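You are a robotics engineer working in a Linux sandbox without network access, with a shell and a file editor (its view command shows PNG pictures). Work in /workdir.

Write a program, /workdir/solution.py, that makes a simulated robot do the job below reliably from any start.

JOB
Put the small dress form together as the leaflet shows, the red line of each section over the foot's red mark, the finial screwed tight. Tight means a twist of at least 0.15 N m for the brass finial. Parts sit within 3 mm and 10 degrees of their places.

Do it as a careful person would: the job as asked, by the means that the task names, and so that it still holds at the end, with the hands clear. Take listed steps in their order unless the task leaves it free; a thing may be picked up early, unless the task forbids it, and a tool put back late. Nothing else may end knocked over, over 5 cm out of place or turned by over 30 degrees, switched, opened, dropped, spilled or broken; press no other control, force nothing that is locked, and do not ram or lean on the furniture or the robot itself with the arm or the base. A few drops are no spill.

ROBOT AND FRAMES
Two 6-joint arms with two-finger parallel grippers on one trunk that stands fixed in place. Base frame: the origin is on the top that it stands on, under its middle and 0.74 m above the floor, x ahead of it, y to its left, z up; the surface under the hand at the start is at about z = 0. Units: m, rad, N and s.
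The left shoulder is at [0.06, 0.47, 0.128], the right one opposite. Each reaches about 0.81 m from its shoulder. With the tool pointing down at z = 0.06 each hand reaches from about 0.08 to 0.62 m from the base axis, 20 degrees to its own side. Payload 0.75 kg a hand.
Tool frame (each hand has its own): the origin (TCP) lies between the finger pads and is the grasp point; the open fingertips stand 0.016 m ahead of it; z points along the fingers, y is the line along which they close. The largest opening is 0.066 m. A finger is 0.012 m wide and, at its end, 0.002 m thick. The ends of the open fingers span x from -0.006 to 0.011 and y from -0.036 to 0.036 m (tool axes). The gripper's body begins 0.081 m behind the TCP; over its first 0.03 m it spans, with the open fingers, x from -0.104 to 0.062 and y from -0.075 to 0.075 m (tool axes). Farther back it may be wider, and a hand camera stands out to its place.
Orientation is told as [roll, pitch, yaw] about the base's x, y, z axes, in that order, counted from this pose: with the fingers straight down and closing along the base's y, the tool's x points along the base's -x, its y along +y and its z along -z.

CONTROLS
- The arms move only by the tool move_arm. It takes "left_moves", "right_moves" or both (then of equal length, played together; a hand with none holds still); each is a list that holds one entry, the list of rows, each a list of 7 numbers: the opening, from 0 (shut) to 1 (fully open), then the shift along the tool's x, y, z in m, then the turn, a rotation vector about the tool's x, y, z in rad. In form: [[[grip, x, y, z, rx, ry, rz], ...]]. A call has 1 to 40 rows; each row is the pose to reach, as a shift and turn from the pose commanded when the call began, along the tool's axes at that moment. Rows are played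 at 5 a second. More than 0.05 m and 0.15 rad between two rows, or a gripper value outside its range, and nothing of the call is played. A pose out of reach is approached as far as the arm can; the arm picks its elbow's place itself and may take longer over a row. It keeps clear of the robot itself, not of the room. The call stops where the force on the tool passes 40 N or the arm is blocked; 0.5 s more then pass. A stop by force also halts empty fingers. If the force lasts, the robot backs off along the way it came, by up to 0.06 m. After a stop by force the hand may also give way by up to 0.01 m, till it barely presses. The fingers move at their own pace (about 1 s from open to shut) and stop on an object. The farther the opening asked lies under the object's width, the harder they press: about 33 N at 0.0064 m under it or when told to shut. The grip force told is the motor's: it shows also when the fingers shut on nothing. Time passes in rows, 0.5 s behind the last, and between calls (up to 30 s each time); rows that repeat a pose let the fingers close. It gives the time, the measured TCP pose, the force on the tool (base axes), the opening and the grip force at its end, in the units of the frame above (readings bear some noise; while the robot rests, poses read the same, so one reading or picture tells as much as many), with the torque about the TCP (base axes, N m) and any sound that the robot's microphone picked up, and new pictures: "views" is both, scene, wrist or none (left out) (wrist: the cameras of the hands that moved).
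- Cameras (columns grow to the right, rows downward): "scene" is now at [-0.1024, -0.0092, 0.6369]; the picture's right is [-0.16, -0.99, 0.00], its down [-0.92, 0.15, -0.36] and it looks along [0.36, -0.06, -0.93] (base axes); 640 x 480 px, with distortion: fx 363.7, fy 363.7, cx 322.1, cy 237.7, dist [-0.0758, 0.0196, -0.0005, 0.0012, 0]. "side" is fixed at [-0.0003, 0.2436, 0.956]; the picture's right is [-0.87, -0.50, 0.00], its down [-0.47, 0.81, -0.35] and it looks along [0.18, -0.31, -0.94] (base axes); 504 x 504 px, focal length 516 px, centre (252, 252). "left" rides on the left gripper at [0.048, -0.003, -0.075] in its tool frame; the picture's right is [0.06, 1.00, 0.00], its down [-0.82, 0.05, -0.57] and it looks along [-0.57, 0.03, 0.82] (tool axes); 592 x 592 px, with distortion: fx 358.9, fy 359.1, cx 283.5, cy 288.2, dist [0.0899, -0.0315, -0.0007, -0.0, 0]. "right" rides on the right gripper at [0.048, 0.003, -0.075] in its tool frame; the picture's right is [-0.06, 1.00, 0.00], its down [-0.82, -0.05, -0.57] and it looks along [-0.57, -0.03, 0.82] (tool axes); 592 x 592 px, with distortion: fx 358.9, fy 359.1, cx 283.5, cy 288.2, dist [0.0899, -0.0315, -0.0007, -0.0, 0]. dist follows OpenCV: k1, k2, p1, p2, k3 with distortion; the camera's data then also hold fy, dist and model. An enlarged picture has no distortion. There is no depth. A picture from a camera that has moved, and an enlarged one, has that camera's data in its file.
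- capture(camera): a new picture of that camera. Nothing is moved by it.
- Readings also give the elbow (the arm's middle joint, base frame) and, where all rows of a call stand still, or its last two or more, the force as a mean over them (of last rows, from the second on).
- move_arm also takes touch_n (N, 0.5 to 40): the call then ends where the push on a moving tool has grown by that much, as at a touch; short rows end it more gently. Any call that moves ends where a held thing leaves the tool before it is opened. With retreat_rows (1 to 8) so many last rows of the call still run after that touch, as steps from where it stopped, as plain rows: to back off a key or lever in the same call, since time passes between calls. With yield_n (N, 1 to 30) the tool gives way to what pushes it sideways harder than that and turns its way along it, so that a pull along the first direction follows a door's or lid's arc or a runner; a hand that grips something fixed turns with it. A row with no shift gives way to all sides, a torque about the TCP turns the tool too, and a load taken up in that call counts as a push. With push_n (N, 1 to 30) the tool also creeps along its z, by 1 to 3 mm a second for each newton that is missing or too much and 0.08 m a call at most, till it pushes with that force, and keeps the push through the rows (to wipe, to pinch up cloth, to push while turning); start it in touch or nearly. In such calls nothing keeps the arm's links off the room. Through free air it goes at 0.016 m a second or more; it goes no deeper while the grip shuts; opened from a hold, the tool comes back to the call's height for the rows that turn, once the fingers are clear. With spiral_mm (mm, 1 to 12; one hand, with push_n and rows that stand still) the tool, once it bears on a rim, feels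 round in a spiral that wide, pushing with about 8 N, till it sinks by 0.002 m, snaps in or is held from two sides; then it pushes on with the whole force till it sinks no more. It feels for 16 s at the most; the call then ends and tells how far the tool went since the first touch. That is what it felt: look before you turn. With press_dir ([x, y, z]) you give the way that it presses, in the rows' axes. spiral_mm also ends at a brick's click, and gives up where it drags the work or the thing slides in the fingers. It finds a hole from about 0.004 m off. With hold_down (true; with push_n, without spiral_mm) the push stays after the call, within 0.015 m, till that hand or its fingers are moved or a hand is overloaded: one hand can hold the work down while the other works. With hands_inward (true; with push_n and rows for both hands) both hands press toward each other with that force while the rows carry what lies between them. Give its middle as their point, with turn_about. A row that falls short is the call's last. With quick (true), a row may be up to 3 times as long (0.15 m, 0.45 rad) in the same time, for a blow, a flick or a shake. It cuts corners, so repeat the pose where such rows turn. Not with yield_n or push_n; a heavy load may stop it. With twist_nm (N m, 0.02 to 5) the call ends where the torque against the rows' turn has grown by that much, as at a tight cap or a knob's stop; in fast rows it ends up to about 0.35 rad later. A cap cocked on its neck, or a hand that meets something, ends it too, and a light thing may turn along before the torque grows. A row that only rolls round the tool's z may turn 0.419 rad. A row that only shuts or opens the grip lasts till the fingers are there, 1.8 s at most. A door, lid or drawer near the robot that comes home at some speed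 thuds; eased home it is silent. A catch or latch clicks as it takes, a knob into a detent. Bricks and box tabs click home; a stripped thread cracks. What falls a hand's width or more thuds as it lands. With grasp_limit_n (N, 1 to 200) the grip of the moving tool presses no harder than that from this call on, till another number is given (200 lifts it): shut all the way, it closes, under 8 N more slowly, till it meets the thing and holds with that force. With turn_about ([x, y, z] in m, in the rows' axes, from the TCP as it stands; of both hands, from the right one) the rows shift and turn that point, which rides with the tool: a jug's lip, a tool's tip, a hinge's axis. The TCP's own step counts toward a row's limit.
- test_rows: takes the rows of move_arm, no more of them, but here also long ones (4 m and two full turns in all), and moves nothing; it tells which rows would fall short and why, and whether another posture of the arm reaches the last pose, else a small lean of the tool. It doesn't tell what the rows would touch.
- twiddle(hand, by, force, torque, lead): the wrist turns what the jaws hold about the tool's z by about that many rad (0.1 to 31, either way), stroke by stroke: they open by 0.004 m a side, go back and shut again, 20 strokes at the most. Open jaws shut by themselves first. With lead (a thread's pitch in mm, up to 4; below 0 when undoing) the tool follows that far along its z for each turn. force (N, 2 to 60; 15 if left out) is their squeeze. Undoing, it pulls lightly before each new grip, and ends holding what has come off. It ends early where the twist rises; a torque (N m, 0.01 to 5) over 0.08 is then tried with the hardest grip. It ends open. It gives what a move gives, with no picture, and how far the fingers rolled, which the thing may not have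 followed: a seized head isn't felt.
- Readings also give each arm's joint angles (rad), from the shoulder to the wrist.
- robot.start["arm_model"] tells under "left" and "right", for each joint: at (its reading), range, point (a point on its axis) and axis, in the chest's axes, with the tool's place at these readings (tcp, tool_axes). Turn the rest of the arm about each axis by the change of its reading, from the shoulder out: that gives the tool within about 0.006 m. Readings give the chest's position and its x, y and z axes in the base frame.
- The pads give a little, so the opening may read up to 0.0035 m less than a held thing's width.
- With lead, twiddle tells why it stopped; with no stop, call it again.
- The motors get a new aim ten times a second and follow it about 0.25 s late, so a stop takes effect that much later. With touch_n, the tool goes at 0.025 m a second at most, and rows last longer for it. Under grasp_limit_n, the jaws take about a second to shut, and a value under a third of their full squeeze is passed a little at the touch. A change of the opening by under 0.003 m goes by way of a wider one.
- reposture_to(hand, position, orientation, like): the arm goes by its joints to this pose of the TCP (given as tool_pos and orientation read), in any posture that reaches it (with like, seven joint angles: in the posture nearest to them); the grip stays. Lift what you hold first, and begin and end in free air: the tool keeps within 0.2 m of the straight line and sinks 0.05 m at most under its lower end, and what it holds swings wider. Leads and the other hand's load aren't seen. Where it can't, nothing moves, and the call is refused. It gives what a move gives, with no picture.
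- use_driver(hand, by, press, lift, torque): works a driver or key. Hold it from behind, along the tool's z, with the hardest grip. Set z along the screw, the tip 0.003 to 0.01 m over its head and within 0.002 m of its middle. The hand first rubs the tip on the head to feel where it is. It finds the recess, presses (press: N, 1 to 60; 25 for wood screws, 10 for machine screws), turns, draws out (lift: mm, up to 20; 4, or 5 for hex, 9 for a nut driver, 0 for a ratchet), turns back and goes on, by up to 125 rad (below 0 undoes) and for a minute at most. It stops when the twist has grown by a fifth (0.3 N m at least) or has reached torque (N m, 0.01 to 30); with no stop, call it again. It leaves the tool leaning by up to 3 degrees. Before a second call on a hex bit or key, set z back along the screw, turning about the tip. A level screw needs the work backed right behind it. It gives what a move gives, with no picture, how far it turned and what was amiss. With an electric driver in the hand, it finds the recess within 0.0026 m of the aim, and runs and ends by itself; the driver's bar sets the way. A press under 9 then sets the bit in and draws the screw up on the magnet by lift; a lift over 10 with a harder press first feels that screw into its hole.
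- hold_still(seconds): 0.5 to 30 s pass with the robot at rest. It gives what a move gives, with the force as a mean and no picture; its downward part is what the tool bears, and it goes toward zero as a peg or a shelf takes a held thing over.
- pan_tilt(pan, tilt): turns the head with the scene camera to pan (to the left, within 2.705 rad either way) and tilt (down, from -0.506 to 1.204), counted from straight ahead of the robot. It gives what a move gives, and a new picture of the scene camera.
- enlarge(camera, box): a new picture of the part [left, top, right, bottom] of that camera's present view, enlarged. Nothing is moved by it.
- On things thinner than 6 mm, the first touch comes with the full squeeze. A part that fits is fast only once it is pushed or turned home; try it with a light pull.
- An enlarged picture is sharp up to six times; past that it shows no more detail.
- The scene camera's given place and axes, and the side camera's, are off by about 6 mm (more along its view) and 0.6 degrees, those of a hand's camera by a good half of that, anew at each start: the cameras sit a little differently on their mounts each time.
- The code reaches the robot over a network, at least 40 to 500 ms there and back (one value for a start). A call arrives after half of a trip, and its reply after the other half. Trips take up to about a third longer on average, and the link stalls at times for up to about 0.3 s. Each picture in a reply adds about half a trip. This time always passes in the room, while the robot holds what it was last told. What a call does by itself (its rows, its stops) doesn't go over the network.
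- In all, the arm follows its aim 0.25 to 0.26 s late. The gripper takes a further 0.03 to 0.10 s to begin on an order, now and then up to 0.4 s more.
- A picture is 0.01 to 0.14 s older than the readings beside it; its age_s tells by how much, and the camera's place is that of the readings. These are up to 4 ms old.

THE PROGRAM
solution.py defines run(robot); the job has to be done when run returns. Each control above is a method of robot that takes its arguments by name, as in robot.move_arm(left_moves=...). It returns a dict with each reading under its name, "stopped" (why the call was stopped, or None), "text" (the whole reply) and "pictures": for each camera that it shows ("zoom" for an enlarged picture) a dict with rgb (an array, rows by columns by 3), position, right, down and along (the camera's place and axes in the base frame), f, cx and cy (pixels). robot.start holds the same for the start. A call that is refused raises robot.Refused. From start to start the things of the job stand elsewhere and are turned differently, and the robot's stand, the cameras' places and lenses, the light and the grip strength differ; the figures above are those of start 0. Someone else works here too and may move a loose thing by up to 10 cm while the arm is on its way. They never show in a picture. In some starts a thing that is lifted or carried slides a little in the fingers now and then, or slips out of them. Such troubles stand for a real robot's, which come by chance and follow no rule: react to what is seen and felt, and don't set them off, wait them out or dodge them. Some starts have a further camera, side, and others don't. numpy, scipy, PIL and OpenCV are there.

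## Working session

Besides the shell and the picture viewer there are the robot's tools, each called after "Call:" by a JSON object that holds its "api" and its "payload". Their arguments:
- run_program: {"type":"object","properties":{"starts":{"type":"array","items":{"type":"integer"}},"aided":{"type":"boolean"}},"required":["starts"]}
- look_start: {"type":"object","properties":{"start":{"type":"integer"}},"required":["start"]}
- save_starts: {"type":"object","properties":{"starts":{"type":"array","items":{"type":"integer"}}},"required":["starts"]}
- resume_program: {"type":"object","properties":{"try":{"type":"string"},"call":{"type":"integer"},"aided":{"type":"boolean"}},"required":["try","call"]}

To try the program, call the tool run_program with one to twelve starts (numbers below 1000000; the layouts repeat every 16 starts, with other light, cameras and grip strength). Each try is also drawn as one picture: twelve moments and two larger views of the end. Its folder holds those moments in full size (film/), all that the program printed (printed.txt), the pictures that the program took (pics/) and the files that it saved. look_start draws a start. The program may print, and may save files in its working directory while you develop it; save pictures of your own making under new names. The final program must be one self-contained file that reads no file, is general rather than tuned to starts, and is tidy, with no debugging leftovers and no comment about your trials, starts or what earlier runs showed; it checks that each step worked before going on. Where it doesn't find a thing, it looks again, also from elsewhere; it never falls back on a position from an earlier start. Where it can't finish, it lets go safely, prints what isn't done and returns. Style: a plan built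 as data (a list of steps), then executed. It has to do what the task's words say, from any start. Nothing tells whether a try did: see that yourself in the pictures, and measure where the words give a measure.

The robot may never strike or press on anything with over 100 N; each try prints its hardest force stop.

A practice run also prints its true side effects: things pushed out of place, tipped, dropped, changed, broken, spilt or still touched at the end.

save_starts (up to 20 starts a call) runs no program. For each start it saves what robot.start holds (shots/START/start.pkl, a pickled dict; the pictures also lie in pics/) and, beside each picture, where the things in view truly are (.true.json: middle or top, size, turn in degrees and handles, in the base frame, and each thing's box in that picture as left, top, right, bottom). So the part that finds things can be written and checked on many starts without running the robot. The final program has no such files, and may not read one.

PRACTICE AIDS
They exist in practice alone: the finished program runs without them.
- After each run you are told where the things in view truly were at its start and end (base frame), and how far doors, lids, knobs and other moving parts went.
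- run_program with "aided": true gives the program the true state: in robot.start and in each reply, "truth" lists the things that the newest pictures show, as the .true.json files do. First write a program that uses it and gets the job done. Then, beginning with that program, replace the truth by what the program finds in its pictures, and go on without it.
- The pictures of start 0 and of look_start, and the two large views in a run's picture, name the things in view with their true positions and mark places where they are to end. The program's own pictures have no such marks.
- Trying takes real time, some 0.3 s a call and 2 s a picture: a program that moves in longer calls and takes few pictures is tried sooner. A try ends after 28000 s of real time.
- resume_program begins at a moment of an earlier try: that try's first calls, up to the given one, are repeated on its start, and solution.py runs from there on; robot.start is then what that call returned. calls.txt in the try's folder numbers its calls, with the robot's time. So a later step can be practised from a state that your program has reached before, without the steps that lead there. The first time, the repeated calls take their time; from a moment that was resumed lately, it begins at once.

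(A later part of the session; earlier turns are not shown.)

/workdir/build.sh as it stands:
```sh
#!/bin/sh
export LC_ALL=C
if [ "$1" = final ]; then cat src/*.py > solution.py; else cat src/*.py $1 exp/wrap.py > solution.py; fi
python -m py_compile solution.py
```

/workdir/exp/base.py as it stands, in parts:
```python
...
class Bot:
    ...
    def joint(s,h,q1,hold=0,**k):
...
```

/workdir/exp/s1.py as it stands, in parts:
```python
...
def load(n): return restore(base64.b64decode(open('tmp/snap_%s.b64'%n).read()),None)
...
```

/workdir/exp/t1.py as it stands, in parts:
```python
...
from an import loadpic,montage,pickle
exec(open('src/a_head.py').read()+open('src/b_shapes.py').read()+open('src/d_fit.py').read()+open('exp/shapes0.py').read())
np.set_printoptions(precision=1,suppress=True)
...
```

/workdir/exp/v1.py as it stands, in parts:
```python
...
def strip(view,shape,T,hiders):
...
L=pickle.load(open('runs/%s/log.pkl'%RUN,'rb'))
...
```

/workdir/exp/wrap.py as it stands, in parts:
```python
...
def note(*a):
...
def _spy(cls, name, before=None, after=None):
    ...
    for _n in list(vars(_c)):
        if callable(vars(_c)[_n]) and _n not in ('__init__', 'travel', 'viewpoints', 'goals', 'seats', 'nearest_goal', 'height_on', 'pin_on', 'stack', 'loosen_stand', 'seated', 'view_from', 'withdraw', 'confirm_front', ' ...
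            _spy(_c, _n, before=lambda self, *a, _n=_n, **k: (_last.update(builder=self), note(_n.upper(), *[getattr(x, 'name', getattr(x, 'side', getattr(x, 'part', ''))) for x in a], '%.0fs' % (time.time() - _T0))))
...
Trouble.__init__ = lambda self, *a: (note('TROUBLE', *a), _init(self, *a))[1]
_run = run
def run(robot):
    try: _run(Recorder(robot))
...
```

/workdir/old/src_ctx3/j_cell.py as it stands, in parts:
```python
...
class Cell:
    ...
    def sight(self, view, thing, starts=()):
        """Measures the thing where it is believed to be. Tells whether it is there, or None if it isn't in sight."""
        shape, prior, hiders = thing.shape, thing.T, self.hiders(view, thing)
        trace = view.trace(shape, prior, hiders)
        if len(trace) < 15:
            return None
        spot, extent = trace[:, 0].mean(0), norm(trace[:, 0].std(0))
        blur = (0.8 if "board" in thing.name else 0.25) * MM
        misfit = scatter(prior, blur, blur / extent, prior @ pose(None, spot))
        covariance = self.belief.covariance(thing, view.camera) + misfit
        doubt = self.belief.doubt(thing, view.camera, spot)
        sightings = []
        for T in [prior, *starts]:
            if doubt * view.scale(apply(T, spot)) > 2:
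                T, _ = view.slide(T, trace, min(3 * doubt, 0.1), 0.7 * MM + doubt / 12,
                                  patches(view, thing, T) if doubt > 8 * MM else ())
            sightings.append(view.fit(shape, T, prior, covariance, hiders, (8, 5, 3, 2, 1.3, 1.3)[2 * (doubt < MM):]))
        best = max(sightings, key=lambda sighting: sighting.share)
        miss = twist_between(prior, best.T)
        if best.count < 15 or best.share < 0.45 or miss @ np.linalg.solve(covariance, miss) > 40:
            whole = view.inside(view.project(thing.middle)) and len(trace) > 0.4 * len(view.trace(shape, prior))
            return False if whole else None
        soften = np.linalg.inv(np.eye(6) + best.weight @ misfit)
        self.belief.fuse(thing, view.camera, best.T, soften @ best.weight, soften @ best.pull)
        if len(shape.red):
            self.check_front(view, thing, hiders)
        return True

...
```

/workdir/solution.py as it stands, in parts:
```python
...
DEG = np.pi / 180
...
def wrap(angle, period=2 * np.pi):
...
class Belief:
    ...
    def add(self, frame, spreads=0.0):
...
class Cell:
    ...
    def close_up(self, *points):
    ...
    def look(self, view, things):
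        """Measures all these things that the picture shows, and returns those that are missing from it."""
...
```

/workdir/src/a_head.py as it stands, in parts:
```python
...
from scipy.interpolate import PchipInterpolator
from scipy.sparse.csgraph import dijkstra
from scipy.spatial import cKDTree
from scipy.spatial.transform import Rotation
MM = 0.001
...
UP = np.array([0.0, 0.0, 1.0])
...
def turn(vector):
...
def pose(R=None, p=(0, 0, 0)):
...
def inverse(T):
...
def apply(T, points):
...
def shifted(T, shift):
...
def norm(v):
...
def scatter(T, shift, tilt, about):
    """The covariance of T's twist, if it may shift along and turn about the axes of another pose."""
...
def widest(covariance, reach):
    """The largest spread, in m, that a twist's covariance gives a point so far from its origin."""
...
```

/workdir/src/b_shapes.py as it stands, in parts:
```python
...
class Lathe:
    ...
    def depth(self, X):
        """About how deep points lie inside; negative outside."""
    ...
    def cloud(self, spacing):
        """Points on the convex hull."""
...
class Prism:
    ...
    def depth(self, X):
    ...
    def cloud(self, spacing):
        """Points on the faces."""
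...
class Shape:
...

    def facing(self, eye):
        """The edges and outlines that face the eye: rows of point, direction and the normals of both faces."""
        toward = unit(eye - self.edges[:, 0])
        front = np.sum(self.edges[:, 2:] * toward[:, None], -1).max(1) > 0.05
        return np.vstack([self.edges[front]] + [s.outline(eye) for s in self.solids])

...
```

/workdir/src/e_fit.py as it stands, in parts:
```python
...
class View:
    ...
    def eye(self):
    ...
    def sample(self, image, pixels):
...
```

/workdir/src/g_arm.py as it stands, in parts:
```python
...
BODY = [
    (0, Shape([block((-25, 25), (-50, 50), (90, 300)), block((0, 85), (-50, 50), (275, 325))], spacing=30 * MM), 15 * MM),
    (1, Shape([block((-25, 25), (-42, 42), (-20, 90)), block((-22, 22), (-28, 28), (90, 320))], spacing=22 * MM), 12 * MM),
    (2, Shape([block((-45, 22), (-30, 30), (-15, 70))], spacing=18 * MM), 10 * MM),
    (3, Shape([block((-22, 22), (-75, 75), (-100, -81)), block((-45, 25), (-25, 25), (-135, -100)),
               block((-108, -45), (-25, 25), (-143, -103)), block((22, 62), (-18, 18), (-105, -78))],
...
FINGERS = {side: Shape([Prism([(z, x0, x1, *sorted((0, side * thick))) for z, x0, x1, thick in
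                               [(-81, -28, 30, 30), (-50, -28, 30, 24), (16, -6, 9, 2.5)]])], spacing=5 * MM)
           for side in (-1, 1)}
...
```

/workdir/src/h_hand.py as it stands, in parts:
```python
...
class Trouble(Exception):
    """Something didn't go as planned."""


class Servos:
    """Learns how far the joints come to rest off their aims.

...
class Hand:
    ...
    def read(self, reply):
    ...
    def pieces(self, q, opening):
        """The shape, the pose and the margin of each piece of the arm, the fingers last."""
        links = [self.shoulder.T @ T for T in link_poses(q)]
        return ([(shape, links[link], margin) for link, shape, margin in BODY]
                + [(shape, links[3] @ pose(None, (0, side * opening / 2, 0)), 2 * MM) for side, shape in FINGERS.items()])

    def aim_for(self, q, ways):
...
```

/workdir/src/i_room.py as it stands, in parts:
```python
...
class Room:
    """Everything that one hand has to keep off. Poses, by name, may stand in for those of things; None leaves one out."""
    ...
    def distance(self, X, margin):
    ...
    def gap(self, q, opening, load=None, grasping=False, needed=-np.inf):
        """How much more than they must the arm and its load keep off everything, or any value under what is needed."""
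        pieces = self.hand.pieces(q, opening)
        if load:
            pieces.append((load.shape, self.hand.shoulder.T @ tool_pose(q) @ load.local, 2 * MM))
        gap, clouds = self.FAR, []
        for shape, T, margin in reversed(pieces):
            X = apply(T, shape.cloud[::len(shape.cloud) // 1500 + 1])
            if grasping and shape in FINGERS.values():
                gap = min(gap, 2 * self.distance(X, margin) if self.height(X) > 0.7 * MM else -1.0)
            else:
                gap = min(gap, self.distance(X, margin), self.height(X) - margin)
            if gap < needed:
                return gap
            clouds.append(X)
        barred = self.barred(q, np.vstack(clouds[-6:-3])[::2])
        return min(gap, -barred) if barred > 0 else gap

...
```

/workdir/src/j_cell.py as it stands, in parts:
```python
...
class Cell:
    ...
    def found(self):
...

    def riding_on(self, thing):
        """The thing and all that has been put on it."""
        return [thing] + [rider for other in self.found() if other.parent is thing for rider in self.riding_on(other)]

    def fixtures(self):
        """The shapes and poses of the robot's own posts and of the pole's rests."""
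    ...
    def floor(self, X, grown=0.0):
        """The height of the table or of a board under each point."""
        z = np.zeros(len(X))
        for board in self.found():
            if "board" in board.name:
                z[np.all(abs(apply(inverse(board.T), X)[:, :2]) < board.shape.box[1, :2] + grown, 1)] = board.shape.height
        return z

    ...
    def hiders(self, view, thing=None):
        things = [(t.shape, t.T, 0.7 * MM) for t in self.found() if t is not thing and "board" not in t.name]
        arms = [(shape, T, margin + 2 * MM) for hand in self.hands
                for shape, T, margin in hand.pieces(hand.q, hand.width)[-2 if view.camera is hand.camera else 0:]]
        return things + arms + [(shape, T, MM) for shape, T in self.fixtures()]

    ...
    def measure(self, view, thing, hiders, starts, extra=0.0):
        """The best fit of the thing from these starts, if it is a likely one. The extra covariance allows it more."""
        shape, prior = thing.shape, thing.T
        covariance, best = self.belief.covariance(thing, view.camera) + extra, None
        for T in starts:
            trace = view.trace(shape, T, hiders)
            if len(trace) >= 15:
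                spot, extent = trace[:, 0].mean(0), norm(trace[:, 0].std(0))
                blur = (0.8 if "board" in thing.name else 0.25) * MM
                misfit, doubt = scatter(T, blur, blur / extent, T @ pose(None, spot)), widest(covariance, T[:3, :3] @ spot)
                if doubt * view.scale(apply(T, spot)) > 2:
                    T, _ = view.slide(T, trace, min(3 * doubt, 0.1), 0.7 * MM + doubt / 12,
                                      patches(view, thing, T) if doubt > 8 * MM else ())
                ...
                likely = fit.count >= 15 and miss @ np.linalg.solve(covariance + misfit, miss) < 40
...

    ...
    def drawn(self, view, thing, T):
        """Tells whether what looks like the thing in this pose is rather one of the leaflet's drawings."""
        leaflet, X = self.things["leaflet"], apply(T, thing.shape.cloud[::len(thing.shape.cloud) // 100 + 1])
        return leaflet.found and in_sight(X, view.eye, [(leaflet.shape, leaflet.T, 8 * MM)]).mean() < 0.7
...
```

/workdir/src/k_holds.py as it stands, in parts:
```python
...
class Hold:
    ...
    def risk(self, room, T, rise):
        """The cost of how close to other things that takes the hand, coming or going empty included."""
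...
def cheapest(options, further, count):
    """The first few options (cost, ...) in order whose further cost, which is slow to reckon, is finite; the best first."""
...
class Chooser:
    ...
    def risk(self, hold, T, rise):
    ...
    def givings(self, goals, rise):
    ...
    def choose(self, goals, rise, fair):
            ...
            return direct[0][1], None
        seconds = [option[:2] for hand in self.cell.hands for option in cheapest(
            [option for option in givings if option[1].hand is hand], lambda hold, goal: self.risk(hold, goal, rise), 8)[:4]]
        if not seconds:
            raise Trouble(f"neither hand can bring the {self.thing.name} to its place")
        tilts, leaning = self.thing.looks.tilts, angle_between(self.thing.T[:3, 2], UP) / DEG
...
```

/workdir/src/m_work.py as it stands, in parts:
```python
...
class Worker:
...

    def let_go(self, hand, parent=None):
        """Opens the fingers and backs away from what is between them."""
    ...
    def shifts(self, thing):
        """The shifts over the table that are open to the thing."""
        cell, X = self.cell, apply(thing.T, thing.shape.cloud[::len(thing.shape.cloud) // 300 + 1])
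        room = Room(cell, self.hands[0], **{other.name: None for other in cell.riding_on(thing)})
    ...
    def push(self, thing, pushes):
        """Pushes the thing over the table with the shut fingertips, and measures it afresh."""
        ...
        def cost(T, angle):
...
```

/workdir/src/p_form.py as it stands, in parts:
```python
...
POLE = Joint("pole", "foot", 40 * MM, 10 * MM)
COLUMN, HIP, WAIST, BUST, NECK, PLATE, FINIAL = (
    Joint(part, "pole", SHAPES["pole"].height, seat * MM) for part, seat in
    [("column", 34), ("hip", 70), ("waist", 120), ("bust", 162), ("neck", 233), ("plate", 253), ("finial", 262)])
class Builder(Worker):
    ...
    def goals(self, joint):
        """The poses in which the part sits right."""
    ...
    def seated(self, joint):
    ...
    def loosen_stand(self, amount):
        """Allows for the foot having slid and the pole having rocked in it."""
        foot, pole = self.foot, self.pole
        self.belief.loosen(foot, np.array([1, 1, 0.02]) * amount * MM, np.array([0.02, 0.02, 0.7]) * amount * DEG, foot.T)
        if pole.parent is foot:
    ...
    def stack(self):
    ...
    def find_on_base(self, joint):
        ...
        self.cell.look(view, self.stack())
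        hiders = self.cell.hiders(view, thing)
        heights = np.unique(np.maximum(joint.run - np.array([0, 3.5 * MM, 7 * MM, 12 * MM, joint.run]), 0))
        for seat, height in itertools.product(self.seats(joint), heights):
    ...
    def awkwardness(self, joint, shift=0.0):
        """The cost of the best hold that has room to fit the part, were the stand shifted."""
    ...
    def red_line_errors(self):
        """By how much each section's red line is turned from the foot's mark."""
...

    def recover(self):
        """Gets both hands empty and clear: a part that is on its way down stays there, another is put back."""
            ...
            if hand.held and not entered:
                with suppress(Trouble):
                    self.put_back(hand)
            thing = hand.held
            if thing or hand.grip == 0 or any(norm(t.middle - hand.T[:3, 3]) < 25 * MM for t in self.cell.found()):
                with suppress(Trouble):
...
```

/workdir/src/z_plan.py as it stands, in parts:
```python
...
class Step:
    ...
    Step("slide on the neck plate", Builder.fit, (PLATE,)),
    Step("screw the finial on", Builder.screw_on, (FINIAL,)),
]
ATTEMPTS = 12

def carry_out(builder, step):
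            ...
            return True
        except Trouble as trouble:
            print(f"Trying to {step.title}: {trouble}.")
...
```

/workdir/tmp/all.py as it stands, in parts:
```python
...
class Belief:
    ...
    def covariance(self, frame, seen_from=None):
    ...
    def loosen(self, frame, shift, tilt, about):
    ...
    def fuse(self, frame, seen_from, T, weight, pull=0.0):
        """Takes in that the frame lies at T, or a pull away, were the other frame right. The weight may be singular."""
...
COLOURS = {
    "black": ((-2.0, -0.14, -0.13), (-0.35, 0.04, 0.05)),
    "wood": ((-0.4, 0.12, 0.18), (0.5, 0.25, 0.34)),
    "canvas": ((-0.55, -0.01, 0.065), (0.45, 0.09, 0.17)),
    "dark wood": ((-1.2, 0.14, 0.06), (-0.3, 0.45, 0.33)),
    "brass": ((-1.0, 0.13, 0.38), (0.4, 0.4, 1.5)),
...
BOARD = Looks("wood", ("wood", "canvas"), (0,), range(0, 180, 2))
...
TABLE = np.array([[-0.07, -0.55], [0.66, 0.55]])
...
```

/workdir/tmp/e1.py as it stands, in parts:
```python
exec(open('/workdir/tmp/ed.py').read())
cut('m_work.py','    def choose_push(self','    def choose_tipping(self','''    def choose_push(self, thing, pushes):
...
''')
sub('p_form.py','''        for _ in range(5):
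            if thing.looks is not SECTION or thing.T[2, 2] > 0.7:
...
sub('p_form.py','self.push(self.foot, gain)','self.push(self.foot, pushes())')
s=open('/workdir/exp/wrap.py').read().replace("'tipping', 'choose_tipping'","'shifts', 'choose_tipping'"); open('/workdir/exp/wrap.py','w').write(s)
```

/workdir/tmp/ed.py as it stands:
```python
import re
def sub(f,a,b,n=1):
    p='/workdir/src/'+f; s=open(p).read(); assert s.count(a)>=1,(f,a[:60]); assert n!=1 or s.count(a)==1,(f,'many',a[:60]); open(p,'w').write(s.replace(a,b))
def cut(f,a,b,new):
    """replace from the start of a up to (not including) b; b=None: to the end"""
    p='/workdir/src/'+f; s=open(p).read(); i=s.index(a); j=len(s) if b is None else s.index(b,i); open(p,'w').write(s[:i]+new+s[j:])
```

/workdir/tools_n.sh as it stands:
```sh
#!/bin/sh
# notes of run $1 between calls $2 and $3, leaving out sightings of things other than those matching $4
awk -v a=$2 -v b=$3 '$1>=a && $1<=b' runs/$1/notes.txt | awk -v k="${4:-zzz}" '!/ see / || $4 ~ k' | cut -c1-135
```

Call:
{"api": "resume_program", "payload": {"try": "029_start62", "call": 394, "aided": true}}

```text
start 62: the program ran to its end; ended at 1168 s after 42 calls; force stops 0; side effects: none; picture: runs/032_start62/film.png
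truly, at the start (base frame, m): iron foot middle [0.238, -0.02, 0.02], turned -3.0 degrees; square pole middle [0.144, -0.302, 0.028], turned 88.0 degrees; wooden column middle [0.277, -0.127, 0.018], turned -62.0 degrees; hip section middle [0.3, 0.271, 0.033], turned -37.0 degrees; waist section middle [0.093, 0.14, 0.029], turned 130.0 degrees; bust section middle [0.16, 0.246, 0.044], turned -92.0 degrees; neck piece middle [0.332, -0.193, 0.01], turned -126.0 degrees; neck plate middle [0.021, 0.322, 0.009], turned 159.0 degrees; brass finial middle [0.141, -0.166, 0.023], turned -170.0 degrees; dress form leaflet middle [0.508, -0.086, 0.133], turned -94.0 degrees; pole board middle [0.148, -0.242, 0.011], turned -92.0 degrees; section board middle [0.163, 0.216, 0.004], turned -92.0 degrees; yellow t-shirt middle [0.372, -0.494, 0.009], its own corners (two of the hem, then the upper outer ends) [[0.438, -0.373, 0.002], [0.431, -0.374, 0.016], [0.509, -0.475, 0.009], [0.519, -0.485, 0.01]], the middle of its top edge [0.276, -0.397, 0.023], 32% lying open
truly, at the end (base frame, m): iron foot middle [0.216, -0.058, 0.02], turned -3.0 degrees; hip section middle [0.216, -0.058, 0.105], turned -4.0 degrees; waist section middle [0.215, -0.06, 0.151], turned -6.0 degrees; bust section middle [0.215, -0.063, 0.207], turned -3.0 degrees; neck piece middle [0.215, -0.059, 0.252], turned -7.0 degrees; neck plate middle [0.215, -0.059, 0.267], turned -4.0 degrees; brass finial middle [0.215, -0.059, 0.286], turned 116.0 degrees; pink scarf middle [0.395, 0.458, 0.018], its own corners [[0.434, 0.434, 0.001], [0.495, 0.54, 0.001], [0.3, 0.551, 0.001], [0.266, 0.391, 0.001]], 37% lying open; yellow t-shirt middle [0.372, -0.494, 0.009], its own corners (two of the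 hem, then the upper outer ends) [[0.438, -0.373, 0.002], [0.431, -0.374, 0.016], [0.509, -0.475, 0.009], [0.519, -0.485, 0.01]], the middle of its top edge [0.276, -0.397, 0.023], 32% lying open; pole board middle [0.148, -0.242, 0.011], turned -92.0 degrees; section board middle [0.163, 0.216, 0.004], turned -92.0 degrees
tight ang nan pole nan foot -3 rel(0.5 0.0 3.9)
calls 42 real 153s cpu 8s troubles 0
```

```bash
cd /workdir && export LC_ALL=C OMP_NUM_THREADS=1; cat > exp/screw.py <<'EOF'
# the tightening of runs: per stroke the true angle, the foot's turn, the readings
import pickle,sys,re,glob,numpy as np
for d in sorted(sum((glob.glob('/workdir/runs/%s*'%a) for a in sys.argv[1:]),[])):
    try: L=pickle.load(open(d+'/log.pkl','rb'))
    except Exception: continue
    ev=[]; on=False; last={}
    lines={}
    for l in L['lines']:
        if l[:3].strip().isdigit(): lines.setdefault(int(l[:3]),[]).append(l[4:])
    for n,(nm,k,r) in enumerate([(None,None,{})]+L['replies']):
        for e in r.get('truth') or []: last[e['name']]=e
        if on and nm in('capture','enlarge') and len({'brass finial','square pole','iron foot'}&set(last))==3:
            s='%d/f%d'%((last['square pole']['yaw']-last['brass finial']['yaw'])%360,last['iron foot']['yaw'])
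            if not ev or ev[-1]!=s: ev.append(s)
        for l in lines.get(n,[]):
            if l.startswith('TIGHTEN'): on=True
            m=re.match(r'  roll (\w+) (0\.\d+) q5 (\S+) .* T (\S+) F \((.*)\) (w\S+)',l)
            if m and (on or m.group(1)=='True'): ev.append('[%s %.2f q%s T%s fz%s %s]'%('STOP' if m.group(1)=='True' else 'no',float(m.group(2)),m.group(3),m.group(4),m.group(5).split()[2],m.group(6)))
            if on and 'red lines' in l: ev.append(l.strip())
            if on and 'TROUBLE' in l: ev.append(l)
    ff=max(max(r[2].get('left_finger_force',0),r[2].get('right_finger_force',0)) for r in L['replies'])
    print(d.split('/')[-1],'F%.0f'%ff,' '.join(ev))
EOF
python exp/screw.py 032; ./tools_n.sh 032_start62 0 100 zzz | grep "move\|roll" | cut -c1-100
```

```text
032_start62 F23 [no 0.26 q-2.17 T0.17 fz8 w26.0] [no 0.26 q-2.16 T0.22 fz8 w25.7] [no 0.26 q-2.17 T0.28 fz2 w25.7] [STOP 0.24 q-2.51 T-0.02 fz0 w25.7] red lines (-2.9 -3.8 -5.3)
  3   roll False  q5 -2.74 (213.5 -52.5 294.5) T 0.02 F (1 2 2) w40.0
  6   roll False  q5 -2.75 (213.3 -51.9 294.3) T 0.02 F (3 5 10) w26.0
  7   roll False 0.255 q5 -2.17 (212.7 -52.1 293.5) T 0.17 F (2 3 8) w26.0
  9   roll False  q5 -2.74 (212.7 -52.5 293.2) T 0.01 F (1 3 2) w40.0
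 11   move right 1 to (214 -51 292) err (0.9 0.6 -3.1)(-0.3 0.1 0.3) F (-1 -2 -3)
 12   move right 1 to (213 -52 295) err (-0.3 0.1 0.5)(-0.2 -0.0 0.2) F (1 2 1)
 14   roll False  q5 -2.74 (213.1 -51.6 295.4) T -0.01 F (1 5 9) w26.0
 15   roll False 0.255 q5 -2.16 (214.0 -52.4 294.6) T 0.22 F (3 5 8) w25.7
 17   roll False  q5 -2.74 (213.6 -52.2 294.8) T 0.01 F (-0 0 -1) w39.7
 20   roll False  q5 -2.75 (213.2 -52.1 295.0) T 0.0 F (2 5 10) w25.7
 21   roll False 0.255 q5 -2.17 (213.0 -52.3 294.2) T 0.28 F (2 1 2) w25.7
 23   roll False  q5 -2.74 (212.1 -52.6 294.1) T 0.01 F (0 2 2) w39.7
 26   roll False  q5 -2.75 (212.5 -52.4 292.9) T 0.0 F (2 5 11) w25.7
 27 move_arm STOPPED stopped in row 7 (right hand): the torque grew by the amount asked; the command
 27   roll True 0.24 q5 -2.51 (212.3 -52.5 292.8) T -0.02 F (-1 -2 0) w25.7
 30   roll False  q5 -2.27 (212.1 -52.4 292.2) T -0.01 F (0 2 2) w39.7
 32   move right 1 to (213 -52 292) err (0.3 0.4 -2.6)(-0.4 0.1 0.5) F (2 3 3)
 33   move right 1 to (213 -52 295) err (0.3 0.2 0.4)(-0.2 0.0 0.4) F (1 4 4)
 35   roll False  q5 -2.35 (213.1 -52.1 295.2) T -0.05 F (0 1 0) w26.0
 37   move right 1 to (213 -52 316) err (-0.2 -0.3 0.9)(-0.5 0.3 0.2) F (-2 -5 -3)
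 40   move right 2 to (332 -470 280) err (1.6 0.4 2.2)(-0.6 0.2 0.2) F (-0 0 0)
```

```bash
cd /workdir && export LC_ALL=C OMP_NUM_THREADS=1; cat > tmp/e.py <<'EOF'
exec(open('/workdir/tmp/ed.py').read())
sub('p_form.py','''    def recover(self):''','''    def check_form(self, *joints):
        """Looks the finished form over."""
        self.loosen_stand(1)
        self.cell.look(self.cell.close_up(*(thing.middle for thing in self.stack())), self.stack())
        astray = [joint.part for joint in joints if not self.seated(joint)]
        if astray:
            raise Trouble(f"these aren't seen on their places: {', '.join(astray)}")
        if np.abs(self.red_line_errors()).max() > 10 * DEG:
            raise Trouble("a red line isn't over the foot's mark")

    def recover(self):''')
sub('p_form.py','with suppress(Trouble):','with suppress(*MISHAPS):',3)
sub('h_hand.py','''    """Something didn't go as planned."""
''','''    """Something didn't go as planned."""


MISHAPS = (Trouble, ValueError, IndexError, cv2.error)  # a reckoning that breaks down is met like any other trouble
''')
sub('z_plan.py','''(FINIAL,)),
''','''(FINIAL,)),
    Step("look the form over", Builder.check_form, (POLE, COLUMN, HIP, WAIST, BUST, NECK, PLATE, FINIAL)),
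''')
sub('z_plan.py','except Trouble as trouble:','except MISHAPS as trouble:')
s=open('/workdir/exp/wrap.py').read()
s=s.replace("_run = run\n","_spy(Builder, 'recover', before=lambda b: sys.exc_info()[0] not in (None, Trouble) and note('MISHAP', traceback.format_exc()))\n_run = run\n")
open('/workdir/exp/wrap.py','w').write(s)
EOF
python tmp/e.py; ./build.sh final; awk 'length>120{print FILENAME": "FNR": "length}' src/*.py | wc -l; python -m pyflakes solution.py 2>&1 | head -3; python - <<'EOF'
import ast,re,collections
s=open('/workdir/solution.py').read(); t=ast.parse(s)
names=set()
for n in ast.walk(t):
    if isinstance(n,(ast.FunctionDef,ast.ClassDef)): names.add(n.name)
    if isinstance(n,ast.Name) and isinstance(n.ctx,ast.Store): names.add(n.id)
    if isinstance(n,ast.Attribute) and isinstance(n.ctx,ast.Store): names.add(n.attr)
    if isinstance(n,ast.arg): names.add(n.arg)
    if isinstance(n,ast.alias): names.add(n.name)
c=collections.Counter(re.findall(r'\w+',s))
print([n for n in names if c[n]<2])
# unused locals/args per function
for f in ast.walk(t):
    if isinstance(f,ast.FunctionDef):
        st={n.id for n in ast.walk(f) if isinstance(n,ast.Name) and isinstance(n.ctx,ast.Store)}|{a.arg for a in f.args.args}
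        ld={n.id for n in ast.walk(f) if isinstance(n,ast.Name) and isinstance(n.ctx,ast.Load)}
        u=st-ld-{'_','self'}
        if u: print(f.name,u)
EOF
awk 'length>120{print FILENAME": "FNR": "$0}' src/*.py | cut -c5-
```

```text
32
python3.13: No module named pyflakes
['dijkstra', 'numpy']
outline {'eye'}
risk {'ahead', 'roll'}
e_fit.py: 19:     lens, pinhole = (np.array([[picture["f"], 0, picture["cx"] - 0.5], [0, picture[fy], picture["cy"] - 0.5], [0, 0, 1]])
e_fit.py: 104:         within = [np.minimum(shades - COLOURS[name][0], COLOURS[name][1] - shades) / [0.15, 0.04, 0.04] for name in names]
f_find.py: 70:     cloud = shape.solids[0].corners.reshape(-1, 3) if thing.name == "pole" else shape.cloud[::len(shape.cloud) // 500 + 1]
g_arm.py: 93:     (0, Shape([block((-25, 25), (-50, 50), (90, 300)), block((0, 85), (-50, 50), (275, 325))], spacing=30 * MM), 15 * MM),
g_arm.py: 94:     (1, Shape([block((-25, 25), (-42, 42), (-20, 90)), block((-22, 22), (-28, 28), (90, 320))], spacing=22 * MM), 12 * MM),
h_hand.py: 118:                 + [(shape, links[3] @ pose(None, (0, side * opening / 2, 0)), 2 * MM) for side, shape in FINGERS.items()])
i_room.py: 16:     """Everything that one hand has to keep off. Poses, by name, may stand in for those of things; None leaves one out."""
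i_room.py: 21:         solids = [(t.shape, poses.get(t.name, t.T)) for t in cell.found() if "board" not in t.name and t is not hand.held]
i_room.py: 23:         solids += [piece[:2] for other in cell.hands if other is not hand for piece in other.pieces(other.q, other.width)]
i_room.py: 59:         return max(solid.depth(apply(inverse(T), X)).max() + margin for shape, T, margin in own for solid in shape.solids)
j_cell.py: 42:                 z[np.all(abs(apply(inverse(board.T), X)[:, :2]) < board.shape.box[1, :2] + grown, 1)] = board.shape.height
j_cell.py: 108:                 misfit, doubt = scatter(T, blur, blur / extent, T @ pose(None, spot)), widest(covariance, T[:3, :3] @ spot)
j_cell.py: 129:             steps = [k for k in itertools.product(*(range(-2, 3) if t > 8 * DEG else [0] for t in tilts)) if norm(k) <= 2]
j_cell.py: 162:         sighting = view.fit(thing.shape, T, T, self.belief.covariance(thing, view.camera), self.hiders(view, thing), (2, 1.3))
j_cell.py: 164:         self.belief.fuse(thing, view.camera, sighting.T, np.linalg.solve(np.eye(6) + sighting.weight @ misfit, sighting.weight))
j_cell.py: 215:             return option[0] + sum(max([0.45] + [score for score, _, at in rival if norm((at - option[2])[:2]) > 22 * MM])
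k_holds.py: 66:     """The first few options (cost, ...) in order whose further cost, which is slow to reckon, is finite; the best first."""
k_holds.py: 93:         """The cost of a hold where the thing lies. Those like one that has failed cost more, and at last are given up."""
k_holds.py: 182:             [option for option in givings if option[1].hand is hand], lambda hold, goal: self.risk(hold, goal, rise), 8)[:4]]
k_holds.py: 230:             return pose(np.c_[self.hinge * roll, np.cross(forward, self.hinge * roll), forward], tips - forward * 16 * MM)
m_work.py: 178:         between_fingers = {t.name: None for t in self.cell.found() if t is thing or norm(t.middle - hand.T[:3, 3]) < 25 * MM}
m_work.py: 204:         """The hand, its first pose and the shift for the cheapest push. Each is a cost, a point on its line and a shift."""
m_work.py: 240:             inside = swept[:, 0].min() > TABLE[0, 0] + 25 * MM and (cell.floor(swept, 2 * MM) < swept[:, 2] + 2 * MM).all()
m_work.py: 272:         """Pushes a thing to where its pose costs less, or at least away from what is round it and from the table's edge."""
m_work.py: 278:             return min(cost(shifted(thing.T, shift)), 7) + 3 * np.exp(-free / 0.02) + (norm(shift) + 1.3 * remote) / 0.06
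p_form.py: 69:         self.belief.loosen(foot, np.array([1, 1, 0.02]) * amount * MM, np.array([0.02, 0.02, 0.7]) * amount * DEG, foot.T)
p_form.py: 90:         """Brings the held part just over its entry. Returns the tool's pose as a function of its height over the seat."""
p_form.py: 153:         view, fits = self.cell.close_up(*(apply(base.T, UP * z) for z in (joint.seat, joint.entry + thing.shape.height))), []
p_form.py: 182:         options = sorted(chooser.givings([shifted(self.goals(joint)[0], shift)], joint.rise), key=lambda option: option[0])
p_form.py: 183:         return next((cost for cost, hold, goal in options if cost == np.inf or chooser.risk(hold, goal, joint.rise) < 3), np.inf)
p_form.py: 191:                     later = [self.awkwardness(other, shift) for other in (WAIST, BUST, FINIAL) if other.seat > joint.seat]
p_form.py: 309:         """Tightening turns the form through the play of its square holes. This brings the red line back over the mark."""
```

```bash
cd /workdir && export LC_ALL=C OMP_NUM_THREADS=1; cat > tmp/e.py <<'EOF'
exec(open('/workdir/tmp/ed.py').read())
sub('a_head.py','from scipy.sparse.csgraph import dijkstra\n','')
sub('b_shapes.py','''    def facing(self, eye):''','''    def sample(self, count):
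        """At most so many points of the cloud."""
        return self.cloud[::len(self.cloud) // count + 1]

    def facing(self, eye):''')
sub('e_fit.py','''    lens, pinhole = (np.array([[picture["f"], 0, picture["cx"] - 0.5], [0, picture[fy], picture["cy"] - 0.5], [0, 0, 1]])
                     for fy in ("fy", "f"))
''','''    f, cx, cy = picture["f"], picture["cx"] - 0.5, picture["cy"] - 0.5
    lens, pinhole = (np.array([[f, 0, cx], [0, fy, cy], [0, 0, 1]]) for fy in (picture["fy"], f))
''')
sub('e_fit.py','''        within = [np.minimum(shades - COLOURS[name][0], COLOURS[name][1] - shades) / [0.15, 0.04, 0.04] for name in names]
''','''        within = [np.minimum(shades - low, high - shades) / [0.15, 0.04, 0.04] for low, high in map(COLOURS.get, names)]
''')
sub('f_find.py','shape.cloud[::len(shape.cloud) // 500 + 1]','shape.sample(500)')
sub('g_arm.py','''(275, 325))], spacing=30 * MM), 15 * MM),''','''(275, 325))],
              spacing=30 * MM), 15 * MM),''')
sub('g_arm.py','''(90, 320))], spacing=22 * MM), 12 * MM),''','''(90, 320))],
              spacing=22 * MM), 12 * MM),''')
sub('h_hand.py','''        return ([(shape, links[link], margin) for link, shape, margin in BODY]
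                + [(shape, links[3] @ pose(None, (0, side * opening / 2, 0)), 2 * MM) for side, shape in FINGERS.items()])
''','''        fingers = [(FINGERS[side], links[3] @ pose(None, (0, side * opening / 2, 0)), 2 * MM) for side in FINGERS]
        return [(shape, links[link], margin) for link, shape, margin in BODY] + fingers
''')
sub('i_room.py','''    """Everything that one hand has to keep off. Poses, by name, may stand in for those of things; None leaves one out."""
''','''    """All that one hand has to keep off. Poses, by name, may stand in for those of things; None leaves one out."""
''')
sub('i_room.py','''        solids = [(t.shape, poses.get(t.name, t.T)) for t in cell.found() if "board" not in t.name and t is not hand.held]
        solids += cell.fixtures()
        solids += [piece[:2] for other in cell.hands if other is not hand for piece in other.pieces(other.q, other.width)]
''','''        other, = (other for other in cell.hands if other is not hand)
        solids = [(t.shape, poses.get(t.name, t.T)) for t in cell.obstacles() if t is not hand.held]
        solids += cell.fixtures() + [piece[:2] for piece in other.pieces(other.q, other.width)]
''')
sub('i_room.py','shape.cloud[::len(shape.cloud) // 1500 + 1]','shape.sample(1500)')
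sub('i_room.py','''        return max(solid.depth(apply(inverse(T), X)).max() + margin for shape, T, margin in own for solid in shape.solids)
''','''        return max(solid.depth(apply(inverse(T), X)).max() + margin
                   for shape, T, margin in own for solid in shape.solids)
''')
sub('j_cell.py','''    def riding_on(self, thing):''','''    def obstacles(self):
        """The things other than the boards, which count as floor."""
        return [thing for thing in self.found() if thing.looks is not BOARD]

    def riding_on(self, thing):''')
sub('j_cell.py','''            if "board" in board.name:
                z[np.all(abs(apply(inverse(board.T), X)[:, :2]) < board.shape.box[1, :2] + grown, 1)] = board.shape.height
''','''            if board.looks is BOARD:
                over = np.all(abs(apply(inverse(board.T), X)[:, :2]) < board.shape.box[1, :2] + grown, 1)
                z[over] = board.shape.height
''')
sub('j_cell.py','for t in self.found() if t is not thing and "board" not in t.name]','for t in self.obstacles() if t is not thing]')
sub('j_cell.py','''(0.8 if "board" in thing.name else 0.25) * MM
                misfit, doubt = scatter(T, blur, blur / extent, T @ pose(None, spot)), widest(covariance, T[:3, :3] @ spot)
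''','''(0.8 if thing.looks is BOARD else 0.25) * MM
                misfit = scatter(T, blur, blur / extent, T @ pose(None, spot))
                doubt = widest(covariance, T[:3, :3] @ spot)
''')
sub('j_cell.py','''            steps = [k for k in itertools.product(*(range(-2, 3) if t > 8 * DEG else [0] for t in tilts)) if norm(k) <= 2]
            starts = [shifted(about @ pose(turn(tilts * k)) @ inverse(about) @ T, -UP * z) for k in steps for z in sunk]
''','''            steps = itertools.product(*(range(-2, 3) if tilt > 8 * DEG else [0] for tilt in tilts))
            starts = [shifted(about @ pose(turn(tilts * step)) @ inverse(about) @ T, -UP * depth)
                      for step in steps if norm(step) <= 2 for depth in sunk]
''')
sub('j_cell.py','''        sighting = view.fit(thing.shape, T, T, self.belief.covariance(thing, view.camera), self.hiders(view, thing), (2, 1.3))
        misfit = scatter(T, *((0.01, 0.1) if thing.name == "leaflet" else (0.5 * MM, 2 * DEG)), T)
        self.belief.fuse(thing, view.camera, sighting.T, np.linalg.solve(np.eye(6) + sighting.weight @ misfit, sighting.weight))
''','''        covariance = self.belief.covariance(thing, view.camera)
        fit = view.fit(thing.shape, T, T, covariance, self.hiders(view, thing), (2, 1.3))
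        misfit = scatter(T, *((0.01, 0.1) if thing.name == "leaflet" else (0.5 * MM, 2 * DEG)), T)
        self.belief.fuse(thing, view.camera, fit.T, np.linalg.solve(np.eye(6) + fit.weight @ misfit, fit.weight))
''')
sub('j_cell.py','''            return option[0] + sum(max([0.45] + [score for score, _, at in rival if norm((at - option[2])[:2]) > 22 * MM])
                                   for rival in rivals)
''','''            left = [[score for score, _, at in rival if norm((at - option[2])[:2]) > 22 * MM] for rival in rivals]
            return option[0] + sum(max([0.45, *scores]) for scores in left)
''')
sub('j_cell.py','thing.shape.cloud[::len(thing.shape.cloud) // 100 + 1]','thing.shape.sample(100)')
sub('k_holds.py','''"""The first few options (cost, ...) in order whose further cost, which is slow to reckon, is finite; the best first."""''','''"""The few cheapest options (cost, ...) whose further cost, which is slow to reckon, is finite; the best first."""''')
sub('k_holds.py','''"""The cost of a hold where the thing lies. Those like one that has failed cost more, and at last are given up."""''','''"""The cost of a hold where the thing lies. Those like one that failed cost more, and at last are given up."""''')
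sub('k_holds.py','''        seconds = [option[:2] for hand in self.cell.hands for option in cheapest(
            [option for option in givings if option[1].hand is hand], lambda hold, goal: self.risk(hold, goal, rise), 8)[:4]]
''','''        seconds = [option[:2] for hand in self.cell.hands for option in cheapest(
            [option for option in givings if option[1].hand is hand],
            lambda hold, goal: self.risk(hold, goal, rise), 8)[:4]]
''')
sub('k_holds.py','''            return pose(np.c_[self.hinge * roll, np.cross(forward, self.hinge * roll), forward], tips - forward * 16 * MM)
''','''            across = self.hinge * roll
            return pose(np.c_[across, np.cross(forward, across), forward], tips - forward * 16 * MM)
''')
sub('m_work.py','''        between_fingers = {t.name: None for t in self.cell.found() if t is thing or norm(t.middle - hand.T[:3, 3]) < 25 * MM}
        room = Room(self.cell, hand, **between_fingers)
''','''        room = Room(self.cell, hand, **{t.name: None for t in [thing, *self.between_fingers(hand)] if t})
''')
sub('m_work.py','''    def let_go(self, hand, parent=None):''','''    def between_fingers(self, hand):
        return [thing for thing in self.cell.found() if norm(thing.middle - hand.T[:3, 3]) < 25 * MM]

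    def let_go(self, hand, parent=None):''')
sub('p_form.py','any(norm(t.middle - hand.T[:3, 3]) < 25 * MM for t in self.cell.found())','self.between_fingers(hand)')
sub('m_work.py','''"""The hand, its first pose and the shift for the cheapest push. Each is a cost, a point on its line and a shift."""''','''"""The hand, its first pose and the shift for the cheapest of the pushes (cost, point on its line, shift)."""''')
sub('m_work.py','thing.shape.cloud[::len(thing.shape.cloud) // 300 + 1]','thing.shape.sample(300)')
sub('m_work.py','''            inside = swept[:, 0].min() > TABLE[0, 0] + 25 * MM and (cell.floor(swept, 2 * MM) < swept[:, 2] + 2 * MM).all()
            if inside and room.distance(swept, 0) > least and room.distance(X + shift, 0) > 5 * MM:
''','''            on_table = swept[:, 0].min() > TABLE[0, 0] + 25 * MM
            uphill = np.any(cell.floor(swept, 2 * MM) >= swept[:, 2] + 2 * MM)
            if on_table and not uphill and room.distance(swept, 0) > least and room.distance(X + shift, 0) > 5 * MM:
''')
sub('m_work.py','''"""Pushes a thing to where its pose costs less, or at least away from what is round it and from the table's edge."""''','''"""Pushes a thing to where its pose costs less, or at least away from its neighbours and the table's edge."""''')
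sub('m_work.py','''            return min(cost(shifted(thing.T, shift)), 7) + 3 * np.exp(-free / 0.02) + (norm(shift) + 1.3 * remote) / 0.06
''','''            there = min(cost(shifted(thing.T, shift)), 7)
            return there + 3 * np.exp(-free / 0.02) + (norm(shift) + 1.3 * remote) / 0.06
''')
sub('p_form.py','''        self.belief.loosen(foot, np.array([1, 1, 0.02]) * amount * MM, np.array([0.02, 0.02, 0.7]) * amount * DEG, foot.T)
        if pole.parent is foot:
            self.belief.loosen(pole, 0.1 * MM, np.array([0.25, 0.25, 1]) * amount * DEG, foot.T @ pose(None, UP * 0.04))
''','''        self.belief.loosen(foot, np.array([1, 1, 0.02]) * shift, np.array([0.02, 0.02, 0.7]) * tilt, foot.T)
        if pole.parent is foot:
            self.belief.loosen(pole, 0.1 * MM, np.array([0.25, 0.25, 1]) * tilt, foot.T @ pose(None, UP * POLE.entry))
''')
sub('p_form.py','''        foot, pole = self.foot, self.pole
''','''        foot, pole, shift, tilt = self.foot, self.pole, amount * MM, amount * DEG
''')
sub('p_form.py','''"""Brings the held part just over its entry. Returns the tool's pose as a function of its height over the seat."""''','''"""Brings the held part just over its entry. Returns the tool's pose for each height over the seat."""''')
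sub('p_form.py','''        view, fits = self.cell.close_up(*(apply(base.T, UP * z) for z in (joint.seat, joint.entry + thing.shape.height))), []
''','''        view = self.cell.close_up(*(apply(base.T, UP * z) for z in (joint.seat, joint.entry + thing.shape.height)))
''')
sub('p_form.py','''        hiders = self.cell.hiders(view, thing)
        heights''','''        hiders, fits = self.cell.hiders(view, thing), []
        heights''')
sub('p_form.py','''        options = sorted(chooser.givings([shifted(self.goals(joint)[0], shift)], joint.rise), key=lambda option: option[0])
        return next((cost for cost, hold, goal in options if cost == np.inf or chooser.risk(hold, goal, joint.rise) < 3), np.inf)
''','''        givings = chooser.givings([shifted(self.goals(joint)[0], shift)], joint.rise)
        options = cheapest(givings, lambda hold, goal: 0 if chooser.risk(hold, goal, joint.rise) < 3 else np.inf, 1)
        return options[0][0] if options else np.inf
''')
sub('p_form.py','''                    later = [self.awkwardness(other, shift) for other in (WAIST, BUST, FINIAL) if other.seat > joint.seat]
                    yield cost + np.minimum(later, 4).sum() + norm(shift) / 0.07, before, shift

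''','''                    cost += sum(min(self.awkwardness(other, shift), 4) for other in later)
                    yield cost + norm(shift) / 0.07, before, shift

        later = [other for other in (WAIST, BUST, FINIAL) if other.seat > joint.seat]
''')
sub('p_form.py','''"""Tightening turns the form through the play of its square holes. This brings the red line back over the mark."""''','''"""Tightening turns the form through the play of its square holes. This brings the red lines back."""''')
s=open('/workdir/exp/wrap.py').read().replace("'inspect')","'inspect', 'between_fingers')"); open('/workdir/exp/wrap.py','w').write(s)
EOF
python tmp/e.py; awk 'length>120{print FILENAME": "FNR": "$0}' src/*.py | cut -c5-; ./build.sh; cat exp/kin.py | head -40
```

```text
# planner on the true layouts, without a robot
exec(open('exp/a1.py').read().split("if __name__")[0])
def desc(h): return '%s%d/%d'%(h.hand.side[0],np.round(np.degrees(np.arccos(-h.grasp[2,2]))*np.sign(-h.grasp[2,0]+1e-9)),round(h.shakiness/.8))
def dry(b,joints=(POLE,COLUMN,HIP,WAIST,BUST,NECK,PLATE,FINIAL)):
    out=[]
    def push(t,g):
        hand,first,shift=b.choose_push(t,g); out.append('PUSH-%s-%s(%d,%d)@%d'%(t.name,hand.side[0],*shift[:2]*1000,wrap(heading(first[:3,2])-heading(shift))/DEG)); t.local=shifted(t.local,shift)
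    def pick(hold,t,lift):
        out.append(desc(hold)); hold.hand.held=t
    def set_down(hand,T): out.append('>(%d,%d)'%tuple(T[:2,3]*1000)); b.belief.put(hand.held,T); hand.held=None
    b.push,b.pick,b.set_down=push,pick,set_down; b.withdraw=b.locate=lambda *a:None
    for j in joints:
        t0=time.time(); out.append('| '+j.part[:3])
        try: b.fetch(j).held=None
        except Trouble as e: out.append('X:'+str(e))
        mount(b,j)
        if time.time()-t0>6: out.append('%.0fs'%(time.time()-t0))
    return ' '.join(out)
if __name__=='__main__':
  for k in range(int(sys.argv[1]),int(sys.argv[2])): print(k,dry(make(k)),flush=True)
```

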